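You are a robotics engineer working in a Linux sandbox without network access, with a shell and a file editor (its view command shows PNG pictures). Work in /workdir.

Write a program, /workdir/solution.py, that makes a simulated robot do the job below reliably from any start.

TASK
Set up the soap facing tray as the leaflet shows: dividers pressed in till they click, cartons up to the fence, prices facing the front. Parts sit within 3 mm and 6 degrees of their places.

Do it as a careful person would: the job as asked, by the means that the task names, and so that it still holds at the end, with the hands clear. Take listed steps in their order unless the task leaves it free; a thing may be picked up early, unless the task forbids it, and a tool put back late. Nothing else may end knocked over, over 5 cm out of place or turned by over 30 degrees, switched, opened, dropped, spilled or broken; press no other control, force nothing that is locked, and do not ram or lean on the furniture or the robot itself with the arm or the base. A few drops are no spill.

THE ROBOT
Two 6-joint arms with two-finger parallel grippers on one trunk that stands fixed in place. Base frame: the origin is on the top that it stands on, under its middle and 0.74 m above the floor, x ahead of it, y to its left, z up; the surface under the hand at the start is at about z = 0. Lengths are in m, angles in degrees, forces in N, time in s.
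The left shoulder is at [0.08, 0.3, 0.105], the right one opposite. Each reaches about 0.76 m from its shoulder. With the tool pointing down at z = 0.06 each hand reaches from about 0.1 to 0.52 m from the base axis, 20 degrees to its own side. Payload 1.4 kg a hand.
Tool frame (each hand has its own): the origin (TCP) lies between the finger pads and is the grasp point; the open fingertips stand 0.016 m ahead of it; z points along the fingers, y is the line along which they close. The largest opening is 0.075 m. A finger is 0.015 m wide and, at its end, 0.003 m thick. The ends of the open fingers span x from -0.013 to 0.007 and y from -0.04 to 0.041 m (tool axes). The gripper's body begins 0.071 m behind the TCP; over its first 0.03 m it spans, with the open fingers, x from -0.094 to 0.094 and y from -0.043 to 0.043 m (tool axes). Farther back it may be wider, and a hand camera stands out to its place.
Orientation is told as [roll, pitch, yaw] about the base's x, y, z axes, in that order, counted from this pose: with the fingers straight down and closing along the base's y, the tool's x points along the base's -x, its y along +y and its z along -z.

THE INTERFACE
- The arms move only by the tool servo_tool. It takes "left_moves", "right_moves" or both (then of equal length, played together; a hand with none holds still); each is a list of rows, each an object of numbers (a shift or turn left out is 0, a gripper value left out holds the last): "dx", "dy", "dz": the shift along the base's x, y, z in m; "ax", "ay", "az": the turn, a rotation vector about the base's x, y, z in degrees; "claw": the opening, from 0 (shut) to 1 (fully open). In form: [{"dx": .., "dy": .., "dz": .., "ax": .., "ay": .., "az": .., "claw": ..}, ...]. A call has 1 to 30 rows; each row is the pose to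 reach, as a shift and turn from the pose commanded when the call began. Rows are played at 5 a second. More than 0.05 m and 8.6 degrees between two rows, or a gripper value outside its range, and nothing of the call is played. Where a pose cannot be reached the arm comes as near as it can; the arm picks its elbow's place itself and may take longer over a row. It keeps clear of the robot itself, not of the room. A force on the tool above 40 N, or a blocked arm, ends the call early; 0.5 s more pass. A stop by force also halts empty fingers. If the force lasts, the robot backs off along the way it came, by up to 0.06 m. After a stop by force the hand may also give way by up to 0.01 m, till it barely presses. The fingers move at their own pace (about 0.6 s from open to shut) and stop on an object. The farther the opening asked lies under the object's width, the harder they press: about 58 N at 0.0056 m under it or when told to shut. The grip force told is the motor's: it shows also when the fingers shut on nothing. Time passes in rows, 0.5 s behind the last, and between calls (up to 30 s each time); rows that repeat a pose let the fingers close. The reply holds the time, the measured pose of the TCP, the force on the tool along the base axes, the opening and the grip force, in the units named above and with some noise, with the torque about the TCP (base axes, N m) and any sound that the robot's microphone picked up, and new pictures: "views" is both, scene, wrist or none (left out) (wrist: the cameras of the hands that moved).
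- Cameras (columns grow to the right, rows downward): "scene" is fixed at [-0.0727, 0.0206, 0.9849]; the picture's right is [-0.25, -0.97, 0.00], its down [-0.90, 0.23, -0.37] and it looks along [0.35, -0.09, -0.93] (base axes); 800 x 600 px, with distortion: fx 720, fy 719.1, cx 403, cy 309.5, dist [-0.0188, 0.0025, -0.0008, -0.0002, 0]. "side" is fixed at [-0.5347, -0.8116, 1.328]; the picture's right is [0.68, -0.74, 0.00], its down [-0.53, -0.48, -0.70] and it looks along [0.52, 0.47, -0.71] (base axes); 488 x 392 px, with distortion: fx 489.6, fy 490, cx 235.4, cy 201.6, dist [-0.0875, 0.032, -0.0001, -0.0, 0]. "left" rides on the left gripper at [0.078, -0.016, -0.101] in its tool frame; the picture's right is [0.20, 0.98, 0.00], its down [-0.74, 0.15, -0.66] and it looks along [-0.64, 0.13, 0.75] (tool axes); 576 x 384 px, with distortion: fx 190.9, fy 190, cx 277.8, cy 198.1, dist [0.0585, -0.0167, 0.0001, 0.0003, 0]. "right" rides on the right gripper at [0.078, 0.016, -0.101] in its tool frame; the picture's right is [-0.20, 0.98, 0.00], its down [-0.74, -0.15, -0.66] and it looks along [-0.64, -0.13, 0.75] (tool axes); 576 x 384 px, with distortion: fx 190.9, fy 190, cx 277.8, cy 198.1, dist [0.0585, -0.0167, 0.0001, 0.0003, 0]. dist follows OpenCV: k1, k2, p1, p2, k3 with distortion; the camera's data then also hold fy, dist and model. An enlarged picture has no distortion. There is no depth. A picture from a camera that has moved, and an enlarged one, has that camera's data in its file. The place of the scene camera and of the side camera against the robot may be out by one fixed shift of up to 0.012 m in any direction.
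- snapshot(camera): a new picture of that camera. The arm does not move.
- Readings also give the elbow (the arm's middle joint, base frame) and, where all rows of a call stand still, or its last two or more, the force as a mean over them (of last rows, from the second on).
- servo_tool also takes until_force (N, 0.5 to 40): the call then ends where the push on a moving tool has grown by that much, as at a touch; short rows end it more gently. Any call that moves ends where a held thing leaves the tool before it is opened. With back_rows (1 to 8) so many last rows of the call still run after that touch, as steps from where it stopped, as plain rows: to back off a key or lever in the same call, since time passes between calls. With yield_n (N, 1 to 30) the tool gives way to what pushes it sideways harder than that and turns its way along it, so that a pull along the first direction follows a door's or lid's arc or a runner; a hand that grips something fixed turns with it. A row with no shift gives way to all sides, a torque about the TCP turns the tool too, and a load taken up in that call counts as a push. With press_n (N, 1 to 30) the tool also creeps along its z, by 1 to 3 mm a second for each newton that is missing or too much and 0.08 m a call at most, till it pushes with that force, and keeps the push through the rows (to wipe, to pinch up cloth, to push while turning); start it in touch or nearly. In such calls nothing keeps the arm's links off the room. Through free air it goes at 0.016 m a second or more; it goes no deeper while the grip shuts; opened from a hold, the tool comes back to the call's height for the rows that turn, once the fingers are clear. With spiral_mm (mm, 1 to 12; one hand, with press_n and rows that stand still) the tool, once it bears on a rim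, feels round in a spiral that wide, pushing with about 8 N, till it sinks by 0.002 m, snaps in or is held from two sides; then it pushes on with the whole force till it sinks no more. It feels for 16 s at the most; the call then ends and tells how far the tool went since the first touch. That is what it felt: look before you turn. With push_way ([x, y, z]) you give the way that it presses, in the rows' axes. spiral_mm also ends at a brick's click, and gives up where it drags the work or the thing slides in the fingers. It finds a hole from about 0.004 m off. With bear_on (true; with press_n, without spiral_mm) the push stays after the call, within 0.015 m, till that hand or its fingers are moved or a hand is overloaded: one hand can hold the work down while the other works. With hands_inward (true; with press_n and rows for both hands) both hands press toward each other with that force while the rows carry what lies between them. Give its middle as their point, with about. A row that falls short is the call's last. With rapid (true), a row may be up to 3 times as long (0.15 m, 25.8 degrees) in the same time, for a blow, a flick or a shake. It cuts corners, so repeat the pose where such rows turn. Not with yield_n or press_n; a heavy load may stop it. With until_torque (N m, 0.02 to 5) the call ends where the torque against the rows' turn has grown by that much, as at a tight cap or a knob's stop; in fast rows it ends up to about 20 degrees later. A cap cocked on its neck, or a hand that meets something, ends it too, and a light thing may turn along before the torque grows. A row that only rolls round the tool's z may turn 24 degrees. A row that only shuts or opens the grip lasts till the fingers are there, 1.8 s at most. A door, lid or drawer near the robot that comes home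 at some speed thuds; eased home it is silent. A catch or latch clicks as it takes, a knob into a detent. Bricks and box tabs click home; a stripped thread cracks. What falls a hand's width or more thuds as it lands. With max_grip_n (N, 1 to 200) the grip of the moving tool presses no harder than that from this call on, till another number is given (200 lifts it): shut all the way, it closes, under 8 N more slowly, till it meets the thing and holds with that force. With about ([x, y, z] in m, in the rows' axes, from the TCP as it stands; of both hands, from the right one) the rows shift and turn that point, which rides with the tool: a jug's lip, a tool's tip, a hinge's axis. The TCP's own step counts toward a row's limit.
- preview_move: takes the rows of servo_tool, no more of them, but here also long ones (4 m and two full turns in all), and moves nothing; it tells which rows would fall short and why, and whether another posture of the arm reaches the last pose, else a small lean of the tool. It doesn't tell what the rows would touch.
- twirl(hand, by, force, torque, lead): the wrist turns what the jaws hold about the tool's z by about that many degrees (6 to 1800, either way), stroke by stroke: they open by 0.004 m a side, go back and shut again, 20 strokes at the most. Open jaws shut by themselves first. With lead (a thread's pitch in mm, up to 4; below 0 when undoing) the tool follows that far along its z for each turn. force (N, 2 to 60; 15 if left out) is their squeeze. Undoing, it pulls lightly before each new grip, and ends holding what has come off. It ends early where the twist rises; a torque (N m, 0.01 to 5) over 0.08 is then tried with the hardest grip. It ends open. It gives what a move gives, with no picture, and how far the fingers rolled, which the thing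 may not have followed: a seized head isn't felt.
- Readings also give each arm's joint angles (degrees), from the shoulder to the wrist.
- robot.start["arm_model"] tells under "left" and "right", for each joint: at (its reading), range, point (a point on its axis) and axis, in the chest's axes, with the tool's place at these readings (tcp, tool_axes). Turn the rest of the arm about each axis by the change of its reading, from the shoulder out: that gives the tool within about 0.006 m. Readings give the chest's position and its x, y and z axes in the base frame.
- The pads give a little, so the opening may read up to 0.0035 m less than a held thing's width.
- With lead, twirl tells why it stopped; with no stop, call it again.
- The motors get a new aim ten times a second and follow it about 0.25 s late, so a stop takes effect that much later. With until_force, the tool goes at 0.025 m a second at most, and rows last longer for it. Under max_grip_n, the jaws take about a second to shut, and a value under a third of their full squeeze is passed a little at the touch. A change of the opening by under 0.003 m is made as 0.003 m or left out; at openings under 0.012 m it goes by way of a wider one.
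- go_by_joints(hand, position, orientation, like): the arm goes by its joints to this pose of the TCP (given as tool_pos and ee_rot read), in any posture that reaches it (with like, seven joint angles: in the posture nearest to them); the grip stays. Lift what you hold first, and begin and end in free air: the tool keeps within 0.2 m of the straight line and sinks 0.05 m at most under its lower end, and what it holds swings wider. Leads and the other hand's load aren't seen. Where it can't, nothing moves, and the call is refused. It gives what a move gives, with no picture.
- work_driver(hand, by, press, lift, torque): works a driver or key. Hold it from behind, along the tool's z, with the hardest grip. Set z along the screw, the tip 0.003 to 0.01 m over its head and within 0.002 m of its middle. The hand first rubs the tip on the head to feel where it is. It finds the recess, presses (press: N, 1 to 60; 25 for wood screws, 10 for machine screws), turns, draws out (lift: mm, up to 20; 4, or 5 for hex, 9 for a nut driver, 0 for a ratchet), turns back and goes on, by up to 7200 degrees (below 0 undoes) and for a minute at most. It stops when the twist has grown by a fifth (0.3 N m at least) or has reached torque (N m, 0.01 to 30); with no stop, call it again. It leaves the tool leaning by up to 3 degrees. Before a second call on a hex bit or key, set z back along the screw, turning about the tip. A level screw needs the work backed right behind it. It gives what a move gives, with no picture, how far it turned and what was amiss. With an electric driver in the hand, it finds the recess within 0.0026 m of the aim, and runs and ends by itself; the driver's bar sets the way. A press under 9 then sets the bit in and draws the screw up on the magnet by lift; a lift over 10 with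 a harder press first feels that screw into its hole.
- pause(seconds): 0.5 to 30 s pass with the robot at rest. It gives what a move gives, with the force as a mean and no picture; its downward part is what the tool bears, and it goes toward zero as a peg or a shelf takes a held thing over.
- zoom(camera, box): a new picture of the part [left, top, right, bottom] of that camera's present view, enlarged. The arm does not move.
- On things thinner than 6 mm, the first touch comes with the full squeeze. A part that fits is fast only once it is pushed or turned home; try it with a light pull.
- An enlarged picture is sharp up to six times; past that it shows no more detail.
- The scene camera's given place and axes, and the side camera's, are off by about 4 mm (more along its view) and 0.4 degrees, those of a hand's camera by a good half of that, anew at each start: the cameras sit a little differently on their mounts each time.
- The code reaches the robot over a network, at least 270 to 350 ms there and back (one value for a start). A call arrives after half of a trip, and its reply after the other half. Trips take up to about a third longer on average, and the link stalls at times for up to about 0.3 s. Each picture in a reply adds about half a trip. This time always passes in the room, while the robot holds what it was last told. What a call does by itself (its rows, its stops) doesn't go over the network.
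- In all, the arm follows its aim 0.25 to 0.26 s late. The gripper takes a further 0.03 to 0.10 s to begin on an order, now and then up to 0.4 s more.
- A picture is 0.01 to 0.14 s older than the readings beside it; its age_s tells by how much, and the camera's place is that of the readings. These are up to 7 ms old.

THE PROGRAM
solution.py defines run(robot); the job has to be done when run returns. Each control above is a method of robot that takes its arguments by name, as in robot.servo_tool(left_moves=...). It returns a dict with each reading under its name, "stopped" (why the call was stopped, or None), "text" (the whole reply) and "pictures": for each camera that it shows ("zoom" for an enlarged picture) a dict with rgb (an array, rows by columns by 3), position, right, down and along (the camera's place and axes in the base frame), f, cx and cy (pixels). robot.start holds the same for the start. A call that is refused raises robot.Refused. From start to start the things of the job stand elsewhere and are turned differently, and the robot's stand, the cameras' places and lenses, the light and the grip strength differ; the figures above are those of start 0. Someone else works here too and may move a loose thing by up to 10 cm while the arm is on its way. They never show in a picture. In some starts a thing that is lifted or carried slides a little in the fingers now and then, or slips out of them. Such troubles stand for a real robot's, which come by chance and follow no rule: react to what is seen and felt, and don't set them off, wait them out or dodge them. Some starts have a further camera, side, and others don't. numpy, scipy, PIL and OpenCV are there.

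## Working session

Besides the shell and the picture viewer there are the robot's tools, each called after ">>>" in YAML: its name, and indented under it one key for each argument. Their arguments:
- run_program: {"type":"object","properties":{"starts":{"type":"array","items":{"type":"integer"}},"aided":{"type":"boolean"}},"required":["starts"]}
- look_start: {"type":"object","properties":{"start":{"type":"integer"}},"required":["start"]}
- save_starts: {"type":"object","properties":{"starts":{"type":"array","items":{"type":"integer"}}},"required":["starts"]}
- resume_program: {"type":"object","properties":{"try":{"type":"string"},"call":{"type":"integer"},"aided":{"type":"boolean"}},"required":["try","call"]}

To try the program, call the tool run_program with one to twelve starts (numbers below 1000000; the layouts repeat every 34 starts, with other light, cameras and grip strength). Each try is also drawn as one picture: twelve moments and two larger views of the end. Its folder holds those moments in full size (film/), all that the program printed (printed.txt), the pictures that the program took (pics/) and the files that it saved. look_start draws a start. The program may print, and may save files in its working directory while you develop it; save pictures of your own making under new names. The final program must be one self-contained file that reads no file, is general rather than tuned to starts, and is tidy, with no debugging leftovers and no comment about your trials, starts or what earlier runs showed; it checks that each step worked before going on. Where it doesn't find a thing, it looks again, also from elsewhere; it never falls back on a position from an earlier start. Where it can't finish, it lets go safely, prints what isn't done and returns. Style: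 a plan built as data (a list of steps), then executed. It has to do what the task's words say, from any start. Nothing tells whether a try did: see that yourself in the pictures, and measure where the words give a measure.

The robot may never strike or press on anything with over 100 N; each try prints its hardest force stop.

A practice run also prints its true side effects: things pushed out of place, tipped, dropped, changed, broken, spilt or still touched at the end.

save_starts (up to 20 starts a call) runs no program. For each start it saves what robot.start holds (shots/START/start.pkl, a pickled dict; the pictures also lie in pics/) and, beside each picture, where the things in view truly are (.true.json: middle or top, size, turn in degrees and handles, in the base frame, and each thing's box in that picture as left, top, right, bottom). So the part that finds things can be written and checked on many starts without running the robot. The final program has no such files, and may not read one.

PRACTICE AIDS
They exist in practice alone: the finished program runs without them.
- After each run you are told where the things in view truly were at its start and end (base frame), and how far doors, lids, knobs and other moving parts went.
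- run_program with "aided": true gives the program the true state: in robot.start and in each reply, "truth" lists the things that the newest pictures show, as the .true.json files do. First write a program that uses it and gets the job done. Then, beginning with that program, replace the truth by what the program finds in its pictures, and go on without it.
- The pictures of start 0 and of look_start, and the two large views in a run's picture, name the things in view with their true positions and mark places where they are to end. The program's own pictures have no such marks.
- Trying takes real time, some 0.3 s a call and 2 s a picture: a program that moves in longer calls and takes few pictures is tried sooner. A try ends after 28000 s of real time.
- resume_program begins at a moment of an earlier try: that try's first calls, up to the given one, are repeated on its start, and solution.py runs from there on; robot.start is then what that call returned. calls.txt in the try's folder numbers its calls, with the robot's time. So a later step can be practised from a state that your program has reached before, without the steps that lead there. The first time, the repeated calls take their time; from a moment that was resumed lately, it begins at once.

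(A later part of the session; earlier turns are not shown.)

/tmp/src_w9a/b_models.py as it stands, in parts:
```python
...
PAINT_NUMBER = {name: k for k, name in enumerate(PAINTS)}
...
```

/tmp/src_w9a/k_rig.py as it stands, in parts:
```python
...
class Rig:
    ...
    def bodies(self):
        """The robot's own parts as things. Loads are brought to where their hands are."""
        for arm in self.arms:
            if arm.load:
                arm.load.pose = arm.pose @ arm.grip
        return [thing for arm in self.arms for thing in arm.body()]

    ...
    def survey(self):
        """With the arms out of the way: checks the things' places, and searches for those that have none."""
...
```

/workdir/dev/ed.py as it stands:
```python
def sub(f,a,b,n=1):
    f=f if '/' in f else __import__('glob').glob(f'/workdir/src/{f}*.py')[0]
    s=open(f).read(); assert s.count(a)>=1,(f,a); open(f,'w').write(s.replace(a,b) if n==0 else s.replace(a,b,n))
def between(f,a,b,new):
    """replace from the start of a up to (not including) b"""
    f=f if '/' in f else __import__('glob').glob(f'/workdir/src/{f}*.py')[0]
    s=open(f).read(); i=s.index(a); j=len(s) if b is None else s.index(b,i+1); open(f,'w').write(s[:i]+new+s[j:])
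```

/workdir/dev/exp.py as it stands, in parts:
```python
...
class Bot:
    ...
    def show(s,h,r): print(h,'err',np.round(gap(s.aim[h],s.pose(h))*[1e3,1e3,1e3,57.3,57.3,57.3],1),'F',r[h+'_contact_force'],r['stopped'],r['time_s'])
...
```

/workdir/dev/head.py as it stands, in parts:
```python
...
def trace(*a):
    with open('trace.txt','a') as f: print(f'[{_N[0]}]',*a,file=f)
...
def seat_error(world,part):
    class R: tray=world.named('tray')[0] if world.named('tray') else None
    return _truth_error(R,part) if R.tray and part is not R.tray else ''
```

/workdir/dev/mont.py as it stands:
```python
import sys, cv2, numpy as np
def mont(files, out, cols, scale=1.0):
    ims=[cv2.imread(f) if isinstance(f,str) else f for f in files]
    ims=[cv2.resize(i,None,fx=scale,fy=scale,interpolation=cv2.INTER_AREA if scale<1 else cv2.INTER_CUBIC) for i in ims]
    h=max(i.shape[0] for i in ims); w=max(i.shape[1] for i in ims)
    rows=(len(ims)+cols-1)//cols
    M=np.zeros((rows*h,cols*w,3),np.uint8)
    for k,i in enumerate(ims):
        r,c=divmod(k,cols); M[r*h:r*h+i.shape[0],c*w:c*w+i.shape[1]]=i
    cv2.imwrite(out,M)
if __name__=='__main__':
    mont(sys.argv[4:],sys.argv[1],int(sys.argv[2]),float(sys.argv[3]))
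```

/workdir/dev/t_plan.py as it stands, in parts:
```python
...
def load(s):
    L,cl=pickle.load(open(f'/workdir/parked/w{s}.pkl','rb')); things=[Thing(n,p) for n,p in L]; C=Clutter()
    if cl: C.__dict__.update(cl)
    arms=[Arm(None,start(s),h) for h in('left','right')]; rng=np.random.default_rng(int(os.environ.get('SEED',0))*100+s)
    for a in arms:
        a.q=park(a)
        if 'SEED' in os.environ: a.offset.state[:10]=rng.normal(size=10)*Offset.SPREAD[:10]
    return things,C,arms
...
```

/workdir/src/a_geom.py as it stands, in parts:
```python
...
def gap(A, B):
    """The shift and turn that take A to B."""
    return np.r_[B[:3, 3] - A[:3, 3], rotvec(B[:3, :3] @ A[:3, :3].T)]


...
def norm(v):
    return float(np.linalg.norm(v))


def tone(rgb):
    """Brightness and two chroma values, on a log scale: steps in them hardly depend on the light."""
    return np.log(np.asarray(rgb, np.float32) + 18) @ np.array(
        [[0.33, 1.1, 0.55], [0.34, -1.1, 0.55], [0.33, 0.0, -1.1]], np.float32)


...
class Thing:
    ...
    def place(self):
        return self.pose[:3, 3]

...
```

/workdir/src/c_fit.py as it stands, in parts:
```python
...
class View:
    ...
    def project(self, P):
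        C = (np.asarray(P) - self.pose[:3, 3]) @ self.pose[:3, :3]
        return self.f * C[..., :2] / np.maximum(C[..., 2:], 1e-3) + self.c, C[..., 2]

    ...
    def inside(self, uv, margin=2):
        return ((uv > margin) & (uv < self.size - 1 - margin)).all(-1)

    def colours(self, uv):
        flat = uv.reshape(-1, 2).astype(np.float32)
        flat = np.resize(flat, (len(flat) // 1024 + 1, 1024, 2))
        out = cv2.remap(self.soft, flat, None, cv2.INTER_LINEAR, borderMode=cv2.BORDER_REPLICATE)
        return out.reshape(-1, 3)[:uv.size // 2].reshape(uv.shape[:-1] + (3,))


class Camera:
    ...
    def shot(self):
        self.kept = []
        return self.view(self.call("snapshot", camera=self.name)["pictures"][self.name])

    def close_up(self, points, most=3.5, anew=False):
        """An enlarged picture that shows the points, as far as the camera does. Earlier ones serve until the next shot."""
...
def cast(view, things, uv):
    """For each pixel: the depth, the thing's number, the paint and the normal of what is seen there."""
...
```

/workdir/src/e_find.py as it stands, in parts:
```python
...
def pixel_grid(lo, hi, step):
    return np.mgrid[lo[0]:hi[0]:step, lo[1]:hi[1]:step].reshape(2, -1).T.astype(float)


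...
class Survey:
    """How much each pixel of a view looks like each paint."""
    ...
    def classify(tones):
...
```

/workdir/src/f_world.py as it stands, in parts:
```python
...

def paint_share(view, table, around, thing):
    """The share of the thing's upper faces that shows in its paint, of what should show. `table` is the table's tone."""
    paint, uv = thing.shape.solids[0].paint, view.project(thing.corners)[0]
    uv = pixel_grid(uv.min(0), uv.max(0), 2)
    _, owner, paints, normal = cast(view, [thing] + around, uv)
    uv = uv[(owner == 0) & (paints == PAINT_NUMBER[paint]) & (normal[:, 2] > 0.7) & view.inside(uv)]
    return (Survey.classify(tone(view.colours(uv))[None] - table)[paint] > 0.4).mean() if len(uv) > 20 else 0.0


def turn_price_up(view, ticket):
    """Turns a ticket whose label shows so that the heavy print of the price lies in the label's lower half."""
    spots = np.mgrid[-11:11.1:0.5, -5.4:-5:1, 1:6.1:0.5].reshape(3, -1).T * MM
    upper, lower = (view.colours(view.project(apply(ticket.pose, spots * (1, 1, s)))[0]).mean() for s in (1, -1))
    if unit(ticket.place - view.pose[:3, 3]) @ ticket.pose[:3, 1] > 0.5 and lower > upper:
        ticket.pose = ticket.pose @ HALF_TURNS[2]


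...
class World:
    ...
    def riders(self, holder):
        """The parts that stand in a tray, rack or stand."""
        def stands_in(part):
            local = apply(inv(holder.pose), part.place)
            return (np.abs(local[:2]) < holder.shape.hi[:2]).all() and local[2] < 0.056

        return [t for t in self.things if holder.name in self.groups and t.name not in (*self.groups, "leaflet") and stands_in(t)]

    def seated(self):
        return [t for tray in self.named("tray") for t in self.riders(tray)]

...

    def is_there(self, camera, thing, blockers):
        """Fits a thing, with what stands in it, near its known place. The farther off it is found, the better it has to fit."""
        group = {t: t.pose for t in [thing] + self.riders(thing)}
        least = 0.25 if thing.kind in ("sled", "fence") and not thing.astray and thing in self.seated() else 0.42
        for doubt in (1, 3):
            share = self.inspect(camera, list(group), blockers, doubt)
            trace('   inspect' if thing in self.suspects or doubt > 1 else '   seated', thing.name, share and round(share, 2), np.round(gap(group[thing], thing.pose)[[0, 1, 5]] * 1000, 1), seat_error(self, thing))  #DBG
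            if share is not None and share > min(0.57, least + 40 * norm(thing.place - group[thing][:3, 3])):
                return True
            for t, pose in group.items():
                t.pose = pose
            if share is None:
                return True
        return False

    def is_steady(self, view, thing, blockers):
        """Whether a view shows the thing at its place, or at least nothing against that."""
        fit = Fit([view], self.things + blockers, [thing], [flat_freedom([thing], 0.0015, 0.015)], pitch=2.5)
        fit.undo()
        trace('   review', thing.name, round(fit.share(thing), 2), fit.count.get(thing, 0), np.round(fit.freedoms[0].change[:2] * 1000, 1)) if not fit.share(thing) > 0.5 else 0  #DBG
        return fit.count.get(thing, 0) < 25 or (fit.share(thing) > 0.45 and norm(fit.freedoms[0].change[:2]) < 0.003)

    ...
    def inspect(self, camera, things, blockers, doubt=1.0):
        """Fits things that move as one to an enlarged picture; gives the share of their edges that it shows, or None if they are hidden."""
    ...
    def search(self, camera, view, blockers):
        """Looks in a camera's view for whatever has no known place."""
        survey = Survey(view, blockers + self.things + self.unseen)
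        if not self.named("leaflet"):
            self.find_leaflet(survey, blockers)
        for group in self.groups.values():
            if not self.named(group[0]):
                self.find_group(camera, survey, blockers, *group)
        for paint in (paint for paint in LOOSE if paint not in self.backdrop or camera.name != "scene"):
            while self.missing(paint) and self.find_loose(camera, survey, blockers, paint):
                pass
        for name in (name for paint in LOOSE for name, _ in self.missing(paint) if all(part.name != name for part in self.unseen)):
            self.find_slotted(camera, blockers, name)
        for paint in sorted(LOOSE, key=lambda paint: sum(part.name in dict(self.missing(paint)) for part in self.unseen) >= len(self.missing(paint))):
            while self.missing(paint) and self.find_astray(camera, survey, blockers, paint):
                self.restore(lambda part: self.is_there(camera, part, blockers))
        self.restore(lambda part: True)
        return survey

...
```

```bash
cd /workdir; sed -n 1,150p src/c_fit.py; sed -n 1,110p src/e_find.py
```

```text
# ---------------------------------------------------------------- pictures

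class View:
    """A picture without distortion, in log colours, with its camera's pose."""

    def __init__(self, picture):
        rgb = picture["rgb"]
        self.f, self.c = float(picture["f"]), np.array([picture["cx"], picture["cy"]], float)
        if "dist" in picture:
            lens = np.array([[self.f, 0, self.c[0]], [0, picture["fy"], self.c[1]], [0, 0, 1]])
            plain = np.array([[self.f, 0, self.c[0]], [0, self.f, self.c[1]], [0, 0, 1]])
            maps = cv2.initUndistortRectifyMap(lens, np.array(picture["dist"], float), None, plain,
                                               rgb.shape[1::-1], cv2.CV_32FC1)
            rgb = cv2.remap(rgb, *maps, cv2.INTER_CUBIC, borderMode=cv2.BORDER_REPLICATE)
        self.rgb = rgb
        self.size = np.array(rgb.shape[1::-1])
        self.soft = cv2.GaussianBlur(rgb.astype(np.float32), (0, 0), 0.7)
        axes = np.array([picture["right"], picture["down"], picture["along"]], float).T
        u, _, vt = np.linalg.svd(axes)
        self.given = frame(u @ vt, picture["position"])
        self.pose = self.given

    def from_above(self):
        """What the camera would show of this view if it looked straight down."""
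        above = View({"rgb": np.zeros((720, 720, 3), np.uint8), "f": 170, "cx": 360, "cy": 360,
                      "right": -Y, "down": -X, "along": -Z, "position": self.pose[:3, 3]})
        uv, ahead = self.project(self.pose[:3, 3] + above.rays(np.indices((720, 720))[::-1].transpose(1, 2, 0)))
        above.soft = np.maximum(self.colours(uv), 1) * (self.inside(uv) & (ahead > 0))[..., None]
        above.rgb = above.soft.astype(np.uint8)
        return above

    def project(self, P):
        C = (np.asarray(P) - self.pose[:3, 3]) @ self.pose[:3, :3]
        return self.f * C[..., :2] / np.maximum(C[..., 2:], 1e-3) + self.c, C[..., 2]

    def rays(self, uv):
        xy = (uv - self.c) / self.f
        return np.concatenate([xy, np.ones_like(xy[..., :1])], -1) @ self.pose[:3, :3].T

    def at_height(self, uv, z):
        d = self.rays(np.asarray(uv, float))
        return self.pose[:3, 3] + d * (z - self.pose[2, 3]) / d[..., 2:]

    def inside(self, uv, margin=2):
        return ((uv > margin) & (uv < self.size - 1 - margin)).all(-1)

    def colours(self, uv):
        flat = uv.reshape(-1, 2).astype(np.float32)
        flat = np.resize(flat, (len(flat) // 1024 + 1, 1024, 2))
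        out = cv2.remap(self.soft, flat, None, cv2.INTER_LINEAR, borderMode=cv2.BORDER_REPLICATE)
        return out.reshape(-1, 3)[:uv.size // 2].reshape(uv.shape[:-1] + (3,))


class Camera:
    """Takes pictures and enlarged parts of them. `locate` tells the camera's true pose, given a picture or none."""

    def __init__(self, call, name, picture, locate):
        self.call, self.name, self.locate = call, name, locate
        self.whole, self.bend, self.kept = View(picture), picture["dist"][:2] if "dist" in picture else (0, 0), []

    def view(self, picture):
        view = View(picture)
        view.pose = self.locate(view)
        return view

    def shot(self):
        self.kept = []
        return self.view(self.call("snapshot", camera=self.name)["pictures"][self.name])

    def close_up(self, points, most=3.5, anew=False):
        """An enlarged picture that shows the points, as far as the camera does. Earlier ones serve until the next shot."""
        whole = self.whole
        whole.pose = self.locate(None)
        uv, ahead = whole.project(points)
        r2 = np.minimum((((uv - whole.c) / whole.f) ** 2).sum(1, keepdims=True), 3)
        uv = np.clip(whole.c + (uv - whole.c) * (1 + self.bend[0] * r2 + self.bend[1] * r2 ** 2), 0, whole.size - 1)
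        lo, hi = uv.min(0), uv.max(0)
        size = np.rint(whole.size * np.clip(((hi - lo + 30) / whole.size).max(), 1 / most, 1))
        self.kept = [] if anew else self.kept
        for corner, span, view in self.kept:
            if span[0] < 1.3 * size[0] and (corner <= np.maximum(lo - 10, 0)).all() and (corner + span >= np.minimum(hi + 10, whole.size)).all():
                view.pose = whole.pose
                return view
        corner = np.clip(np.rint((lo + hi - size) / 2), 0, whole.size - size)
        reply = self.call("zoom", camera=self.name, box=[int(v) for v in (*corner, *(corner + size))])
        self.kept.append((corner, size, self.view(reply["pictures"]["zoom"])))
        return self.kept[-1][2]


def cast(view, things, uv):
    """For each pixel: the depth, the thing's number, the paint and the normal of what is seen there."""
    eye, d = view.pose[:3, 3], view.rays(uv)
    depth = np.where(d[:, 2] < -1e-6, -eye[2] / np.minimum(d[:, 2], -1e-6), 9.0)
    owner, paint = np.full(len(uv), -1), np.zeros(len(uv), int)
    normal = np.tile(Z, (len(uv), 1))
    order = np.argsort(uv[:, 0])
    us, vs = uv[order, 0], uv[order, 1]
    for k, thing in enumerate(things):
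        R = thing.pose[:3, :3]
        local_eye = (eye - thing.pose[:3, 3]) @ R
        spots, ahead = view.project(apply(thing.pose, thing.shape.corners))
        first = 0
        for s in thing.shape.solids:
            part = slice(first, first + len(s.corners))
            first = part.stop
            if ahead[part].max() < 0.005:
                continue
            lo, hi = spots[part].min(0), spots[part].max(0)
            a, b = np.searchsorted(us, (lo[0], hi[0]))
            idx = order[a:b][(vs[a:b] >= lo[1]) & (vs[a:b] <= hi[1])]
            if not len(idx):
                continue
            normals = s.planes[:, :3] @ R.T
            rate = d[idx] @ normals.T
            t = -(s.planes[:, :3] @ local_eye + s.planes[:, 3]) / np.where(np.abs(rate) < 1e-9, 1e-9, rate)
            enter = np.where(rate < 0, t, -9.0)
            near, far = enter.max(1), np.where(rate >= 0, t, 9.0).min(1)
            hit = (near < far) & (near > 0) & (near < depth[idx])
            idx = idx[hit]
            depth[idx], owner[idx], paint[idx] = near[hit], k, PAINT_NUMBER[s.paint]
            normal[idx] = normals[enter[hit].argmax(1)]
    return depth, owner, paint, normal


def expected_tone(paint, normal):
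    level = np.clip(normal[:, 2:], 0, 1)
    return PAINT_TONE[paint, 0] * level + PAINT_TONE[paint, 1] * (1 - level)


GRAZE = 0.13


class Edges:
    """The points on the things' edges that should show in a view, and the colour step across each.

    The lines on a face that is seen edge-on run together. In a hand's shadow, the step at a fold may go either way."""

    def __init__(self, view, things, chosen, pitch=4.0):
        P, W, who, line = [np.zeros((0, 3))], [np.zeros((0, 3))], [np.zeros(0, int)], [np.zeros(0, int)]
        for k, thing in enumerate(things):
            if thing in chosen:
                P.append(apply(thing.pose, thing.shape.points))
                W.append(thing.shape.ways @ thing.pose[:3, :3].T)
                who.append(np.full(len(P[-1]), k))
                line.append(thing.shape.lines + 10000 * k)
        P, W, who, line = np.vstack(P), np.vstack(W), np.concatenate(who), np.concatenate(line)
        uv, z = view.project(P)
        along = view.project(P + 1.5 * MM * W)[0] - uv
        length = np.linalg.norm(along, axis=1)

# ---------------------------------------------------------------- finding things by their colours

# Tones relative to the table's: paint, mean, spread.
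SWATCHES = [
    ("table", (0, 0, 0), (0.15, 0.025, 0.045)), ("table", (-0.55, 0.02, 0.04), (0.3, 0.035, 0.07)),
    ("plate", (-0.1, -0.11, -0.26), (0.25, 0.04, 0.06)), ("plate", (-1.1, -0.1, -0.26), (0.5, 0.05, 0.08)),
    ("wood", (-0.05, 0.11, 0.16), (0.22, 0.035, 0.07)), ("wood", (-0.9, 0.23, 0.42), (0.35, 0.06, 0.13)),
    ("red", (-0.1, 0.42, 0.08), (0.25, 0.12, 0.1)), ("red", (-1.0, 0.8, 0.5), (0.35, 0.25, 0.2)),
    ("blue", (-0.3, -0.47, -0.85), (0.3, 0.12, 0.2)), ("blue", (-1.0, -0.42, -1.0), (0.35, 0.12, 0.22)),
    ("white", (0.36, -0.04, -0.13), (0.12, 0.03, 0.06)),
    ("pink", (0.29, 0.14, -0.13), (0.14, 0.05, 0.05)), ("pink", (-0.3, 0.25, 0.0), (0.3, 0.08, 0.08)),
    ("green", (0.12, -0.3, -0.05), (0.18, 0.08, 0.06)), ("green", (-0.45, -0.25, 0.1), (0.3, 0.1, 0.1)),
    ("yellow", (0.3, -0.01, 0.12), (0.1, 0.025, 0.06)),
    ("yellow", (0.2, 0.02, 0.36), (0.15, 0.03, 0.14)), ("yellow", (-0.35, 0.08, 0.58), (0.3, 0.05, 0.2))]
CONFUSED = {"white": ("label",), "red": ("pink",), "pink": ("red", "label"), "yellow": ("wood", "label"), "green": ("label",)}
WORK_AREA = np.array([[0.03, -0.66], [0.72, 0.66]])


def pixel_grid(lo, hi, step):
    return np.mgrid[lo[0]:hi[0]:step, lo[1]:hi[1]:step].reshape(2, -1).T.astype(float)


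def outline(view, thing, grow=0):
    """A mask of the pixels that the thing covers."""
    mask = np.zeros(view.size[::-1], np.uint8)
    for solid in thing.shape.solids:
        uv, ahead = view.project(apply(thing.pose, solid.corners))
        if ahead.min() > 0.01:
            cv2.fillConvexPoly(mask, cv2.convexHull(np.rint(uv * 16).astype(np.int32)), 1, cv2.LINE_8, 4)
    return cv2.dilate(mask, np.ones((2 * grow + 1,) * 2, np.uint8)) > 0


def telling(paint, normal):
    """Where the colour tells something: white in shade looks like the table."""
    return (paint != PAINT_NUMBER["unknown"]) & (~np.isin(paint, (PAINT_NUMBER["white"], PAINT_NUMBER["label"])) | (normal[:, 2] > 0.7))


class Survey:
    """How much each pixel of a view looks like each paint."""

    def __init__(self, view, known):
        self.view = view
        ground = view.at_height(pixel_grid((0, 0), view.size, 1), 0.02)[:, :2].reshape(*view.size, 2).swapaxes(0, 1)
        self.open = ((ground > WORK_AREA[0]) & (ground < WORK_AREA[1])).all(2) & view.rgb.any(2)
        self.area, self.hidden = self.open.copy(), ~view.rgb.any(2)
        for thing in known:
            self.claim(thing)
        tones = tone(view.soft)
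        middle = tones[self.open & (ground[..., 0] < 0.55) & (np.abs(ground[..., 1]) < 0.35 + abs(view.pose[1, 3]))][::7]
        for _ in range(2):
            middle = middle[np.abs(middle - np.median(middle, 0))[:, 1:].max(1) < 0.08]
        self.table = np.median(middle, 0)
        tones -= self.table
        coarse = cv2.resize(tones, None, fx=0.125, fy=0.125, interpolation=cv2.INTER_NEAREST)
        bare = self.classify(coarse)["table"][..., None] ** 2
        blur = 0.045 * view.f / view.pose[2, 3] / 8
        light = cv2.GaussianBlur(coarse * bare, (0, 0), blur) / (cv2.GaussianBlur(bare, (0, 0), blur)[..., None] + 0.05)
        self.maps = self.classify(tones - cv2.resize(light * np.float32((0.5, 1, 1)), tuple(view.size)))
        bare = cv2.erode((self.open & (self.maps["table"] > 0.7)).astype(np.uint8), np.ones((9, 9), np.uint8))
        count, patches, sizes, _ = cv2.connectedComponentsWithStats(bare)
        if count > 1:
            wide = np.isin(patches, 1 + np.flatnonzero(sizes[1:, 4] > 0.008 * sizes[1:, 4].max()))
            top = cv2.fillConvexPoly(np.zeros_like(bare), cv2.convexHull(cv2.findNonZero(wide.astype(np.uint8))), 1)
            self.area &= cv2.dilate(top, np.ones((15, 15), np.uint8)) > 0
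            self.open &= self.area

    @staticmethod
    def classify(tones):
        likeness = {}
        for paint, mean, spread in SWATCHES:
            miss = cv2.transform(np.square((tones - np.float32(mean)) / np.float32(spread)), np.ones((1, 3), np.float32))
            likeness[paint] = likeness.get(paint, 0) + 1 / np.square(np.square(1 + miss / 6))
        total = sum(likeness.values()) + np.float32(1e-3)
        m = {paint: v / total for paint, v in likeness.items()}
        return dict(m, black=m["plate"], label=m["white"] + m["plate"], pink=m["pink"] + 0.7 * m["red"],
                    red=m["red"] + 0.6 * m["pink"], wood=m["wood"] + 0.6 * m["red"] + 0.2 * m["yellow"])

    def claim(self, thing):
        """Takes the pixels of a known thing out of the search."""
        mask = outline(self.view, thing, 1)
        self.open &= ~mask
        self.hidden |= mask

    def evidence(self, blur):
        """For each paint's number, its map with the claimed pixels taken out."""
        stack = np.zeros((len(PAINTS),) + self.open.shape, np.float32)
        for paint, seen in self.maps.items():
            stack[PAINT_NUMBER[paint]] = cv2.GaussianBlur(np.where(self.open, seen, np.float32(0.25) * self.hidden), (0, 0), blur)
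        return stack

    def seeds(self, paint, area, most):
        """The middles of the patches of a paint that could be a thing with that area seen from above."""
        size = np.sqrt(area) * self.view.f / self.view.pose[2, 3]
        seen = self.maps[paint] * self.open
        dense = cv2.GaussianBlur(seen, (0, 0), 0.35 * size) - 0.8 * cv2.blur(seen, (int(2.5 * size),) * 2)
        rows, columns = np.nonzero((dense == cv2.dilate(dense, np.ones((int(0.8 * size) | 1,) * 2))) & (dense > 0.03))
        return np.c_[columns, rows][np.argsort(-dense[rows, columns])[:most]].astype(float)

    def contrast(self, shape, pose, paint, stack, shifts):
        """For each shift in pixels: how much more of its paints there is on the shape than round it. And its area."""
        view = self.view
        corners = cv2.convexHull(view.project(apply(pose, shape.corners))[0].astype(np.float32))[:, 0]
        rim = 0.007 * view.f / view.pose[2, 3]
        step = max(1.0, np.sqrt((cv2.contourArea(corners) + rim * cv2.arcLength(corners, True)) / 450))
        uv = pixel_grid(corners.min(0) - rim, corners.max(0) + rim, step)
        uv += (np.arange(len(uv))[:, None] * (0.618, 0.382) % 1 - 0.5) * step
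        outward = unit(np.roll(corners, -1, 0) - corners)[:, ::-1] * (1, -1)
        uv = uv[(uv @ outward.T - (corners * outward).sum(1)).max(1) < rim]
        _, owner, paints, normal = cast(view, [Thing("", pose, shape)], uv)
```

```bash
cd /workdir; cat dev/lib.py | head -90; cat dev/fake.py; cat dev/t_survey.py; cat dev/ed.py
```

```text
import glob,sys,time,pickle,json
sys.path.insert(0,'/workdir/dev')
SCORES=[]
def trace(*a):
    if len(sys.argv)==2: print(*a)
for _f in sorted(glob.glob('/workdir/src/*.py')): exec(compile(open(_f).read(),_f,'exec'))
from mont import mont
from truth import truth,start
def overlay(view,things,chosen=None,scale=1,gamma=1.0,im=None,col=(0,255,0)):
    if im is None:
        im=(255*(view.rgb[...,::-1]/255.)**gamma).astype(np.uint8)
        im=cv2.resize(im,None,fx=scale,fy=scale,interpolation=cv2.INTER_CUBIC)
    e=Edges(view,things,chosen or things,pitch=2)
    for u in e.uv:
        x,y=np.rint((u+.5)*scale-.5).astype(int); im[y:y+1+(scale>1),x:x+1+(scale>1)]=col
    return im
def true_things(T):
    out=[]
    for t in T:
        n=t['name']; c=t['centre']; P=shift(*c)@turn(Z,t['yaw']*DEG)
        if 'base' in n: out.append(Thing('tray',shift(c[0],c[1],0)@turn(Z,t['yaw']*DEG)))
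        elif 'ticket' in n: out.append(Thing(n.split()[0]+' ticket',P@turn(X,-t['tilt']*DEG)))
        elif 'carton' in n: out.append(Thing(n.split()[0]+' carton',P))
        else: out.append(Thing(n.split()[-1],P))
    return out
def logcall(*a): pass
def loglook(*a): pass
def save_case(*a): pass
def offline(run,call,kind='states',robot=None):
    g={}; src=open('/workdir/dev/head.py').read(); exec(src[src.index('_ARMKEYS='):src.index('def seat_error')],globals()); globals().update(_pk=pickle,_N=[0],_OFF=[1])
    return load_state(robot,run,call,kind)
np.set_printoptions(linewidth=200,suppress=True,precision=2)
def seat_error(*a): return ''
import os
def picture_of(run,call):
    d=f'/workdir/runs/{run}'; calls=[int(l.split()[0]) for l in open(d+'/texts.txt') if l.split()[1] in('zoom','snapshot')]
    files=sorted((f for f in glob.glob(d+'/pics/*.json') if not os.path.basename(f).startswith('000')),key=lambda f:int(os.path.basename(f).split('_')[0]))
    f=files[calls.index(call)]; P=json.load(open(f)); P['rgb']=cv2.imread(f[:-4]+'png')[...,::-1].copy(); return P
"""Offline stand-in for the scene camera, from the saved tiles."""
from lib import *
def dec(p): return {**p,'rgb':cv2.imdecode(p['rgb'],1)}
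class FakeCam:
    def __init__(s,n):
        D=s.D=pickle.load(open(f'/workdir/parked/{n}.pkl','rb')); s.scene=dec(D['scene']); s.zooms=0
        s.start={**D['start'],'pictures':{c:dec(p) for c,p in D['start']['pictures'].items()}}
        v=View(s.scene); s.k=k=3.2; s.big=cv2.resize(v.rgb,None,fx=k,fy=k,interpolation=cv2.INTER_CUBIC); s.f=v.f*k; s.c=(v.c+.5)*k-.5
        for p in D['tiles']:
            t=View(dec(p)); r=s.f/t.f; M=np.array([[r,0,s.c[0]-r*t.c[0]],[0,r,s.c[1]-r*t.c[1]]])
            w=cv2.warpAffine(t.rgb,M,s.big.shape[1::-1],flags=cv2.INTER_CUBIC); m=np.zeros(t.rgb.shape[:2],np.uint8); m[20:-20,20:-20]=1
            m=cv2.warpAffine(m,M,s.big.shape[1::-1],flags=cv2.INTER_NEAREST)>0; s.big[m]=w[m]
    def snapshot(s,camera): return {'pictures':{'scene':s.scene},'stopped':None}
    def zoom(s,camera,box):
        s.zooms+=1; l,t,r,b=box; z=800/(r-l); p={k:v for k,v in s.scene.items() if k not in('dist','fy')}
        p['f']=s.scene['f']*z; p['cx']=(s.scene['cx']+.5-l)*z-.5; p['cy']=(s.scene['cy']+.5-t)*z-.5; q=p['f']/s.f
        p['rgb']=cv2.warpAffine(s.big,np.array([[q,0,p['cx']-q*s.c[0]],[0,q,p['cy']-q*s.c[1]]]),(800,int((b-t)*z)),flags=cv2.INTER_CUBIC)
        return {'pictures':{'zoom':p},'stopped':None}
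class Replay(FakeCam):
    """the scene snapshot of a run at a call, with the zooms that followed it"""
    class Refused(Exception): pass
    def __init__(s,run,call):
        L={int(l.split()[0]):l for l in open(f'/workdir/runs/{run}/texts.txt')}
        call=min(k for k in L if k>=call and 'snapshot' in L[k][:20]); s.scene=picture_of(run,call); s.zooms=0
        v=View(s.scene); s.k=k=3.5; s.big=cv2.resize(v.rgb,None,fx=k,fy=k,interpolation=cv2.INTER_CUBIC); s.f=v.f*k; s.c=(v.c+.5)*k-.5
        while ' zoom ' in L.get(call+1,'') and 'scene' in L[call+1][:60]:
            call+=1; t=View(picture_of(run,call)); r=s.f/t.f; M=np.array([[r,0,s.c[0]-r*t.c[0]],[0,r,s.c[1]-r*t.c[1]]])
            w=cv2.warpAffine(t.rgb,M,s.big.shape[1::-1],flags=cv2.INTER_CUBIC); m=np.zeros(t.rgb.shape[:2],np.uint8); m[10:-10,10:-10]=1
            m=cv2.warpAffine(m,M,s.big.shape[1::-1],flags=cv2.INTER_NEAREST)>0; s.big[m]=w[m]
    def snapshot(s,camera): return {**FakeCam.snapshot(s,camera),'text':''}
    def zoom(s,camera,box): return {**FakeCam.zoom(s,camera,box),'text':''}
"""t_survey.py 'run state call [forget name ...]'"""
from fake import *
run,state,call,*lost=sys.argv[1].split(); R=Replay(run,int(call)); J=offline(run,int(state),robot=R)
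for a in J.arms: a.load=None
for k in lost:
    n,x,y=k.split(','); J.world.forget(min(J.world.named(n.replace('_',' ')),key=lambda t:norm(t.place[:2]-(float(x),float(y)))))
if not J.world.backdrop:
    first=min(int(l.split()[0]) for l in open(f'/workdir/runs/{run}/texts.txt') if 'snapshot' in l[:20] and 'scene' in l[:60])
    K=offline(run,min(int(os.path.basename(f)[:-4]) for f in glob.glob(f'/workdir/runs/{run}/states/[0-9]*.pkl')),robot=Replay(run,first))
    K.world.note_backdrop(K.world.search(K.scene,K.scene.shot(),K.bodies())); J.world.backdrop=K.world.backdrop
t0=time.time(); J.survey(); print(round(time.time()-t0,1),'s',R.zooms,'zooms')
ims=[]
for t in J.world.things:
    if t.astray:
        print(t.name,np.round(t.place,4),np.round(t.pose[2,:3],2))
        v=J.scene.close_up(t.corners,6); ims.append(overlay(v,J.world.things,[t]))
v=J.scene.close_up(J.tray.corners); ims.append(overlay(v,J.world.things,[t for t in J.world.things if t.name!='tray']))
mont(ims,'/workdir/v/a.png',2,.7)
def sub(f,a,b,n=1):
    f=f if '/' in f else __import__('glob').glob(f'/workdir/src/{f}*.py')[0]
    s=open(f).read(); assert s.count(a)>=1,(f,a); open(f,'w').write(s.replace(a,b) if n==0 else s.replace(a,b,n))
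def between(f,a,b,new):
    """replace from the start of a up to (not including) b"""
    f=f if '/' in f else __import__('glob').glob(f'/workdir/src/{f}*.py')[0]
    s=open(f).read(); i=s.index(a); j=len(s) if b is None else s.index(b,i+1); open(f,'w').write(s[:i]+new+s[j:])
```

```bash
cd /workdir; cat > /tmp/p.py <<'EOF'
import sys; sys.path.insert(0,'/workdir/dev')
from ed import *
between('f_','    def is_there(self','    def is_steady','''    def is_there(self, camera, thing, blockers):
        """Fits a thing, with what stands in it, near its known place.

        The farther off it is found, the better its edges have to fit; and much better if its paint does not show."""
        group = {t: t.pose for t in [thing] + self.riders(thing)}
        around = [t for t in self.things if t is not thing] + blockers
        bare = 0.65 if not thing.astray and thing in self.seated() else 0.42
        for doubt in (1, 3):
            share = self.inspect(camera, list(group), blockers, doubt)
            least = 0.2 if thing.name in self.groups or paint_share(camera, around, thing) > 0.7 else bare
            trace('   inspect' if thing in self.suspects or doubt > 1 else '   seated', thing.name, share and round(share, 2), least, np.round(gap(group[thing], thing.pose)[[0, 1, 5]] * 1000, 1), seat_error(self, thing))  #DBG
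            if share is not None and share > min(max(least, 0.57), least + 40 * norm(thing.place - group[thing][:3, 3])):
                return True
            for t, pose in group.items():
                t.pose = pose
            if share is None:
                return True
        return False

''')
between('f_','def paint_share','def turn_price_up','''def paint_share(camera, around, thing):
    """The share of the thing's upper faces that shows in its paint, of what should show."""
    paint, view = thing.shape.solids[0].paint, camera.close_up(thing.corners)
    uv = view.project(thing.corners)[0]
    uv = pixel_grid(uv.min(0), uv.max(0), 2)
    _, owner, paints, normal = cast(view, [thing] + around, uv)
    uv = uv[(owner == 0) & (paints == PAINT_NUMBER[paint]) & (normal[:, 2] > 0.7) & view.inside(uv)]
    return (Survey.classify(tone(view.colours(uv))[None] - camera.table)[paint] > 0.4).mean() if len(uv) > 20 else 0.0


''')
sub('f_','''        survey = Survey(view, blockers + self.things + self.unseen)
''','''        survey = Survey(view, blockers + self.things + self.unseen)
        camera.table = survey.table
''')
sub('c_','''    """Takes pictures and enlarged parts of them. `locate` tells the camera's true pose, given a picture or none."""''','''    """Takes pictures and enlarged parts of them. `locate` tells the camera's true pose, given a picture or none.

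    `table` is the tone that the table has in them."""''')
sub('c_','''self.call, self.name, self.locate = call, name, locate''','''self.call, self.name, self.locate, self.table = call, name, locate, np.zeros(3, np.float32)''')
EOF
python3 /tmp/p.py; cat dev/t_cover.py; sed -n '/^_ARMKEYS/,/^def seat_error/p' dev/head.py
```

```text
from fake import *
import collections
R=collections.defaultdict(list)
for run in sys.argv[2:]:
    L={int(l.split()[0]):l for l in open(f'/workdir/runs/{run}/texts.txt')}
    for st in sorted(int(os.path.basename(f)[:-4]) for f in glob.glob(f'/workdir/runs/{run}/states/[0-9]*.pkl'))[3:]:
        snap=max(k for k in L if k<=st and "snapshot {'camera': 'scene'" in L[k][:45])
        if 'zoom' not in L.get(snap+1,'')[:12]: continue
        J=offline(run,st,robot=Replay); v0=View(picture_of(run,snap)); v=View(picture_of(run,snap+1)); v.pose=v0.pose=J.eye.pose
        if not J.world.named('tray') or not v.inside(v.project(J.tray.corners)[0],-15).all(): continue
        B=J.bodies(); table=Survey(v0,B+J.world.things).table
        tf=[f for f in (f'/workdir/runs/{run}/cases/{k}.truth' for k in(snap+1,snap)) if os.path.exists(f)]
        TT=pickle.load(open(tf[0],'rb')) if tf else []
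        TT=TT.get('things',TT) if isinstance(TT,dict) else TT
        tr=[t for t in TT if 'base' in t['name']]
        if not tr: continue
        P=shift(*tr[0]['centre'][:2],0)@turn(Z,heading(J.tray.pose[:3,0]))
        for step in [s for g in PLAN[1:] for s in g]:
            kind=step[0].split()[-1]; c=[apply(inv(P),t['centre']) for t in TT if t['name'].split()[-1]==kind]
            c=[x for x in c if norm(x-np.array(step[1])*MM)<.006]
            part=J.occupant(step); present=bool(c)
            if present and (part is None or part.astray): continue
            if not present and part is not None: continue
            around=[t for t in J.world.things if t is not part]+B
            for GRAZE in ((-1,float(sys.argv[1])) if present else (float(sys.argv[1]),)):
                p=Thing(step[0],J.seat(step))
                fit=Fit([v],around+[p],[p],[flat_freedom([p],0.003,TURN_DOUBT.get(kind,.1))],8)
                loc=inv(J.tray.pose)@p.pose; e=(loc[:3,3]-c[0])*1000 if present else np.zeros(3)
                R[kind,present,GRAZE].append((fit.share(p),paint_share(v,table,around,p),e[0],e[1],heading(loc[:3,0])/DEG,fit.count.get(p,0),run,st))
        for rail in J.world.named('rail')[:st%3==0]:
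            if v.inside(v.project(rail.corners)[0],-15).all():
                around=[t for t in J.world.things if t is not rail]+B; fit=Fit([v],around+[rail],[rail],[flat_freedom([rail],0.003,.02)],8)
                R['rail',True,0].append((fit.share(rail),paint_share(v,table,around,rail),0,0,0,0,run,st))
pickle.dump(dict(R),open(f'/tmp/cover_{sys.argv[2]}.pkl','wb'))
_ARMKEYS='q aim mount ahead behind opening parked in_step shut unsure grip first_grip force torque'.split()
def _state(J):
    T=J.world.things; ix=lambda t: T.index(t) if t in T else None
    return dict(things=[(t.name,t.pose,t.doubt,t.astray) for t in T],eye=J.eye.pose,steps=J.steps,fast=J.world.fast,groups=J.world.groups,tried=[(J.arms.index(a),k,p) for a,k,p in J.tried],
        arms=[dict({k:getattr(a,k) for k in _ARMKEYS},load=ix(a.load),leg=a.leg and (a.leg.tool,a.leg.width,a.leg.depth),offset=(a.offset.state,a.offset.cover,a.offset.last)) for a in J.arms])
def save_state(J):
    _os.makedirs('states',exist_ok=True)
    if not _os.path.exists('states/start.pkl'): _pk.dump(dict(J.robot.start),open('states/start.pkl','wb'))
    _pk.dump(dict(_state(J),clutter=(J.clutter.height.astype(np.float32),J.clutter.away),backdrop=J.world.backdrop and {k:v.astype(np.float16) for k,v in J.world.backdrop.items()}),open(f'states/{_N[0]}.pkl','wb'))
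def save_case(J,arm,target,doubt,zoom):
    if _OFF[0]: return
    _os.makedirs('cases',exist_ok=True)
    _pk.dump(dict(_state(J),arm=J.arms.index(arm),target=target and J.world.things.index(target),doubt=doubt,zoom=zoom),open(f'cases/{_N[0]+1}.pkl','wb'))
class _Shim:
    def __init__(self,robot,start): self.__dict__.update(robot=robot,start=start)
    def __getattr__(self,k): return getattr(self.robot,k)
def load_state(robot,run,call,kind='states'):
    d=f'/workdir/runs/{run}/states'; S=_pk.load(open(f'{d}/../{kind}/{call}.pkl','rb')); J=Job(_Shim(robot,_pk.load(open(f'{d}/start.pkl','rb'))))
    T=J.world.things=[Thing(*t[:2]) for t in S['things']]; J.eye.pose=S['eye']; J.clutter.height,J.clutter.away=S.get('clutter',(J.clutter.height,J.clutter.away)); J.S=S; J.world.backdrop={k:v.astype(np.float32) for k,v in (S.get('backdrop') or {}).items()}; J.steps=S['steps']; J.world.fast=S['fast']; J.world.groups=S['groups']; J.tried=[(J.arms[a],k,p) for a,k,p in S['tried']]
    for t,s in zip(T,S['things']): t.doubt=s[2]; t.astray=len(s)>3 and s[3]
    for a,D in zip(J.arms,S['arms']):
        for k in _ARMKEYS: setattr(a,k,D.get(k,False))
        a.load=None if D['load'] is None else T[D['load']]; a.offset.state,a.offset.cover,a.offset.last=D['offset']; a.leg=D['leg'] and Leg(a,a.load,*D['leg'])
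    _N[0]=call
    return J
def seat_error(world,part):
```

```bash
cd /workdir; ls /tmp/cover_*; cat > /tmp/q.py <<'EOF'
import pickle,glob,collections,numpy as np
R=collections.defaultdict(list)
for f in glob.glob('/tmp/cover_*.pkl'):
    for k,v in pickle.load(open(f,'rb')).items(): R[k]+=v
for k in sorted(R):
    if k[2]==-1: continue
    v=R[k]; a=np.array([x[:6] for x in v]); 
    print(k,len(v),'share',np.round(np.percentile(a[:,0],[0,2,10,50,90,98,100]),2),'cover',np.round(np.percentile(a[:,1],[0,2,10,50,90,98,100]),2))
    if k[0]=='sled' and k[1]: print(sorted((round(x[1],2),round(x[0],2),x[-2],x[-1]) for x in v)[:12]); print(sorted((round(x[0],2),round(x[1],2),x[-2],x[-1]) for x in v)[:12])
    if not k[1]: print(sorted((round(x[1],2),round(x[0],2),x[-2],x[-1]) for x in v)[::-1][:8])
EOF
python3 /tmp/q.py
```

```text
/tmp/cover_021_start1.pkl
/tmp/cover_021_start2.pkl
('carton', False, 0.13) 453 share [0.   0.02 0.05 0.12 0.31 0.37 0.5 ] cover [0.   0.   0.   0.   0.27 0.53 0.55]
[(np.float64(0.55), 0.05, '018_start7', 449), (np.float64(0.53), 0.08, '018_start7', 689), (np.float64(0.53), 0.07, '018_start7', 700), (np.float64(0.53), 0.07, '018_start7', 668), (np.float64(0.53), 0.07, '018_start7', 653), (np.float64(0.53), 0.07, '018_start7', 607), (np.float64(0.53), 0.07, '018_start7', 567), (np.float64(0.53), 0.07, '018_start7', 552)]
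('carton', True, 0.13) 116 share [0.55 0.57 0.65 0.78 1.   1.   1.  ] cover [0.98 0.99 0.99 1.   1.   1.   1.  ]
('fence', False, 0.13) 18 share [0.   0.   0.   0.28 0.36 0.37 0.38] cover [0.   0.   0.   0.67 0.87 0.88 0.89]
[(np.float64(0.89), 0.38, '018_start7', 211), (np.float64(0.87), 0.36, '018_start5', 260), (np.float64(0.87), 0.36, '018_start5', 241), (np.float64(0.79), 0.33, '018_start7', 289), (np.float64(0.79), 0.33, '018_start7', 260), (np.float64(0.78), 0.33, '018_start7', 244), (np.float64(0.77), 0.32, '018_start5', 322), (np.float64(0.76), 0.32, '018_start5', 294)]
('fence', True, 0.13) 77 share [0.28 0.3  0.49 0.88 0.99 1.   1.  ] cover [0.98 0.98 0.99 1.   1.   1.   1.  ]
('rail', True, 0) 23 share [0.26 0.26 0.27 0.81 0.86 0.86 0.86] cover [0.44 0.45 0.45 0.76 0.99 0.99 0.99]
('sled', False, 0.13) 19 share [0.   0.   0.   0.01 0.04 0.05 0.05] cover [0. 0. 0. 0. 0. 0. 0.]
[(np.float64(0.0), 0.05, '021_start2', 250), (np.float64(0.0), 0.05, '018_start7', 260), (np.float64(0.0), 0.04, '021_start2', 235), (np.float64(0.0), 0.04, '021_start2', 203), (np.float64(0.0), 0.04, '018_start7', 244), (np.float64(0.0), 0.03, '021_start2', 203), (np.float64(0.0), 0.03, '018_start7', 289), (np.float64(0.0), 0.03, '018_start7', 211)]
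('sled', True, 0.13) 266 share [0.33 0.36 0.45 0.72 0.93 0.95 0.97] cover [0.73 0.8  0.89 0.99 1.   1.   1.  ]
[(np.float64(0.73), 0.83, '021_start1', 972), (np.float64(0.79), 0.71, '021_start1', 972), (np.float64(0.79), 0.76, '021_start1', 869), (np.float64(0.79), 0.76, '021_start1', 903), (np.float64(0.79), 0.78, '021_start1', 936), (np.float64(0.8), 0.77, '021_start1', 992), (np.float64(0.8), 0.77, '021_start1', 1000), (np.float64(0.8), 0.77, '021_start1', 1063), (np.float64(0.8), 0.77, '021_start1', 1077), (np.float64(0.8), 0.77, '021_start1', 1100), (np.float64(0.81), 0.69, '021_start1', 1000), (np.float64(0.81), 0.72, '021_start1', 992)]
[(0.33, np.float64(0.99), '021_start2', 512), (0.33, np.float64(0.99), '021_start2', 522), (0.34, np.float64(0.99), '021_start2', 705), (0.34, np.float64(0.99), '021_start2', 727), (0.34, np.float64(1.0), '021_start2', 501), (0.35, np.float64(0.99), '021_start2', 655), (0.36, np.float64(0.99), '021_start2', 785), (0.37, np.float64(0.99), '021_start2', 405), (0.37, np.float64(0.99), '021_start2', 769), (0.37, np.float64(1.0), '021_start2', 287), (0.38, np.float64(0.99), '021_start2', 328), (0.38, np.float64(0.99), '021_start2', 397)]
('ticket', False, 0.13) 125 share [0.   0.   0.02 0.16 0.31 0.49 0.62] cover [0.   0.   0.   0.   0.08 0.52 0.62]
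[(np.float64(0.62), 0.3, '018_start5', 402), (np.float64(0.58), 0.19, '018_start7', 350), (np.float64(0.53), 0.12, '021_start2', 356), (np.float64(0.5), 0.45, '021_start2', 328), (np.float64(0.49), 0.48, '021_start1', 394), (np.float64(0.1), 0.17, '018_start7', 260), (np.float64(0.1), 0.15, '018_start7', 244), (np.float64(0.1), 0.12, '018_start5', 322)]
('ticket', True, 0.13) 153 share [0.51 0.52 0.56 0.79 0.96 1.   1.  ] cover [0.93 0.94 0.95 0.99 1.   1.   1.  ]
```

```bash
cd /workdir; cat > /tmp/p.py <<'EOF'
import sys; sys.path.insert(0,'/workdir/dev')
from ed import *
sub('f_',"least = 0.2 if thing.name in self.groups or paint_share(camera, around, thing) > 0.7 else bare","least = 0.2 if thing.name in self.groups else np.interp(paint_share(camera, around, thing), (0.6, 0.8), (bare, 0.2))")
sub('f_',"if len(uv) > 20 else 0.0","if len(uv) > 20 else 0.7")
sub('f_',"share and round(share, 2), least,","share and round(share, 2), round(least, 2),")
sub('/workdir/dev/head.py',"eye=J.eye.pose,steps","eye=J.eye.pose,table=J.scene.table,steps")
sub('/workdir/dev/head.py',"J.eye.pose=S['eye'];","J.eye.pose=S['eye']; J.scene.table=S.get('table',J.scene.table);")
sub('/workdir/dev/t_survey.py',"t0=time.time(); J.survey()","if not J.scene.table.any(): J.scene.table=Survey(J.scene.shot(),J.bodies()+J.world.things).table\nt0=time.time(); J.survey()")
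EOF
python3 /tmp/p.py; export OMP_NUM_THREADS=1; ls runs/021_start1/states runs/021_start2/states | tr '\n' ' '; grep -n "FORGET" runs/021_start1/trace.txt | head -20;  grep -n "FORGET" runs/021_start2/trace.txt | head -40
```

```text
runs/021_start1/states: 1000.pkl 1014.pkl 1038.pkl 1051.pkl 1063.pkl 1077.pkl 1100.pkl 1110.pkl 1120.pkl 117.pkl 156.pkl 188.pkl 226.pkl 267.pkl 304.pkl 326.pkl 34.pkl 362.pkl 394.pkl 465.pkl 536.pkl 592.pkl 61.pkl 613.pkl 637.pkl 670.pkl 699.pkl 732.pkl 806.pkl 833.pkl 869.pkl 903.pkl 936.pkl 972.pkl 99.pkl 992.pkl start.pkl  runs/021_start2/states: 103.pkl 132.pkl 165.pkl 203.pkl 235.pkl 250.pkl 287.pkl 328.pkl 356.pkl 36.pkl 397.pkl 405.pkl 415.pkl 454.pkl 501.pkl 512.pkl 522.pkl 544.pkl 555.pkl 575.pkl 655.pkl 678.pkl 705.pkl 72.pkl 727.pkl 769.pkl 785.pkl start.pkl 761:[730] FORGET fence
772:[730] FORGET yellow ticket
931:[833] FORGET fence
1132:[971] FORGET yellow carton
43:[35] FORGET rail
79:[71] FORGET rail
109:[102] FORGET rail
167:[164] FORGET rail
206:[202] FORGET rail
241:[234] FORGET rail
255:[247] FORGET rail
260:[248] FORGET sled
309:[286] FORGET rail
350:[327] FORGET rail
374:[355] FORGET rail
418:[395] FORGET rail
424:[395] FORGET pink ticket
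457:[404] FORGET rail
476:[414] FORGET rail
527:[453] FORGET rail
575:[499] FORGET rail
581:[499] FORGET green ticket
607:[511] FORGET rail
627:[521] FORGET rail
659:[543] FORGET rail
677:[554] FORGET rail
697:[572] FORGET rail
705:[573] FORGET green ticket
804:[654] FORGET rail
843:[677] FORGET rail
883:[704] FORGET rail
918:[726] FORGET rail
984:[769] FORGET rail
1014:[784] FORGET rail
```

```bash
cd /workdir; export OMP_NUM_THREADS=1; for a in '021_start1 732 729' '021_start1 972 969' '021_start2 397 393' '021_start2 501 497'; do echo "== $a"; grep -n "snapshot {'camera': 'scene'" runs/$(echo $a|cut -d' ' -f1)/texts.txt | cut -c1-12 | awk -F: -v c=$(echo $a|cut -d' ' -f2) '{split($2,x," "); if (x[1]<=c) l=x[1]} END{print l}'; done; sed -n 750,775p runs/021_start1/trace.txt | cut -c1-170; sed -n 410,430p runs/021_start2/trace.txt | cut -c1-170
```

```text
== 021_start1 732 729
729
== 021_start1 972 969
970
== 021_start2 397 393
393
== 021_start2 501 497
497
[720]    trim True 1.21 [ 0.    0.    0.    0.   -0.29  0.12] [32.13 14.12 98.23 51.45 98.26 22.65]
[721]    trim True 0.6 [ 0.    0.    0.    0.    0.1  -0.19] [32.09 14.14 98.3  51.39 97.83 23.  ]
[722] dropped 0 0.6 [ 0.5  0.8 -0.2  3.8  8.2 -6.4] [-0.7  0.1  3. ]
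[723]    trim False 1.19 [ 0.    0.    0.    0.    0.   -0.87] [32.17 15.62 97.85 51.7  97.88 23.03]
[724]    trim False 0.63 [ 0.    0.    0.    0.    0.   -0.35] [32.19 15.64 97.83 51.69 97.89 22.39]
[724] slid [ 0.9 -0.6  0.   9.6 -4.3 -6.4] [ 0.5 -0.6  0.   9.3 -0.3  4.6]
[726] RESULT yellow carton False [ 0.5 -0.6 -0.   0.   0.   4.6]
[730]    seated tray 0.73 [-0.  -0.   0.2] 
[730]    review rail 0.48 189 [-0.8 -0.5]
[730]    seated fence 0.24 [ 0.3  0.4 -0.1]  true [ -0.7 -49.1  28. ] tilt 0 est-true [ 0.2 -0.1 -0.5]
[730]    inspect fence 0.19 [-0.1  0.   0.9]  true [ -0.7 -49.1  28. ] tilt 0 est-true [ 0.6 -0.6 -0.5]
[730] FORGET fence
[730]    seated sled 0.6 [0.  0.1 2.4]  true [ -0.6 -21.   37. ] tilt 0 est-true [0.1 0.1 0. ]
[730]    seated sled 0.75 [-0.  -0.1 -3.4]  true [ 69.8 -19.2  37. ] tilt 0 est-true [ 0.  -0.2  0. ]
[730]    seated sled 0.69 [-0.   0.1  1.2]  true [-69.7 -20.9  37. ] tilt 0 est-true [0.4 0.7 0. ]
[730]    seated pink carton 0.85 [0.  0.  7.6]  true [-70.2 -26.9  50. ] tilt 0 est-true [ 0.5 -0.   0. ]
[730]    seated pink ticket 0.68 [-0.   0.1 -6.4]  true [-69.9 -49.9  40. ] tilt 0 est-true [0.3 0.2 0. ]
[730]    seated green carton 0.83 [-0.  -0.1 -4.1]  true [ -0.1 -28.1  50. ] tilt 0 est-true [ 0.3 -0.4  0. ]
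[730]    seated green ticket 0.58 [-0.  -0.1  4.4]  true [  0.3 -50.2  40. ] tilt 0 est-true [0.5 0.4 0. ]
[730]    seated yellow carton 0.73 [-0.2 -1.4  3.8]  true [ 70.2 -27.3  50. ] tilt 0 est-true [ 0.7 -0.4  0. ]
[730]    seated yellow ticket 0.45 [ -0.9  -0.5 -14.5]  true [ 70.5 -49.4  40. ] tilt 0 est-true [ 0.4 -0.8  0. ]
[730]    inspect yellow ticket 0.45 [ -0.9  -0.5 -14.3]  true [ 70.5 -49.4  40. ] tilt 0 est-true [ 0.5 -0.8  0. ]
[730] FORGET yellow ticket
[731]    flips fence 0.02 [0.38]
[731]    flips fence 0.02 [0.21]
[731]    flips fence 0.02 [0.09]
[385]    trim False 0.9 [0.   0.   0.   0.25 0.   0.22] [  79.     47.39   73.45   47.35  139.3  -103.52]
[386]    trim False 0.59 [ 0.    0.    0.    0.23  0.   -0.18] [  78.95   47.42   73.41   47.42  139.31 -103.44]
[386] slid [-0.9  0.3 -0.3  4.3  7.7  0.7] [-0.6  0.7 -0.4  4.3  7.7 -1.1]
[388] RESULT pink ticket False [-0.6  0.   0.   0.   0.   0. ]
[394]    seated tray 0.78 [ 0.  -0.  -0.3] 
[394]    review rail 0.12 119 [ 0.2 -0.2]
[395]    seated rail 0.37 [0.  0.2 0.7] 
[395]    inspect rail 0.34 [-0.   0.2  1.2] 
[395] FORGET rail
[395]    seated fence 0.97 [0.2 0.4 1.4]  true [ -0.2 -49.   28. ] tilt 0 est-true [ 0.6  0.3 -0.5]
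[395]    seated sled 0.42 [-0.  -0.1 -3.3]  true [ 69.4 -21.9  37. ] tilt 0 est-true [0.3 0.8 0. ]
[395]    seated sled 0.42 [-0.1 -0.2 -6.4]  true [ -0.6 -22.   37. ] tilt 0 est-true [0.6 0.8 0. ]
[395]    seated pink ticket 0.37 [ -1.9  -0.6 -54.7]  true [-71.2 -49.2  40. ] tilt 0 est-true [ 1.2 -2.1 -0. ]
[395]    inspect pink ticket 0.39 [ -1.7  -0.5 -62.3]  true [-71.2 -49.2  40. ] tilt 0 est-true [ 1.2 -2.   0. ]
[395] FORGET pink ticket
[395]    seated sled 0.62 [-0.  -0.2  3.2]  true [-70.7 -21.2  37. ] tilt 0 est-true [ 0.3 -0.1  0. ]
[396] rail [0.93 0.93 0.52]
[397]    flips pink ticket 0.02 [0.43 0.33 0.32 0.23]
[397]    flips pink ticket 0.02 [0.21 0.23 0.48 0.32]
[397]    flips pink ticket 0.02 [0.26 0.47 0.33 0.26]
[397]    flips pink ticket 0.02 [0.29 0.31 0.38 0.42]
```

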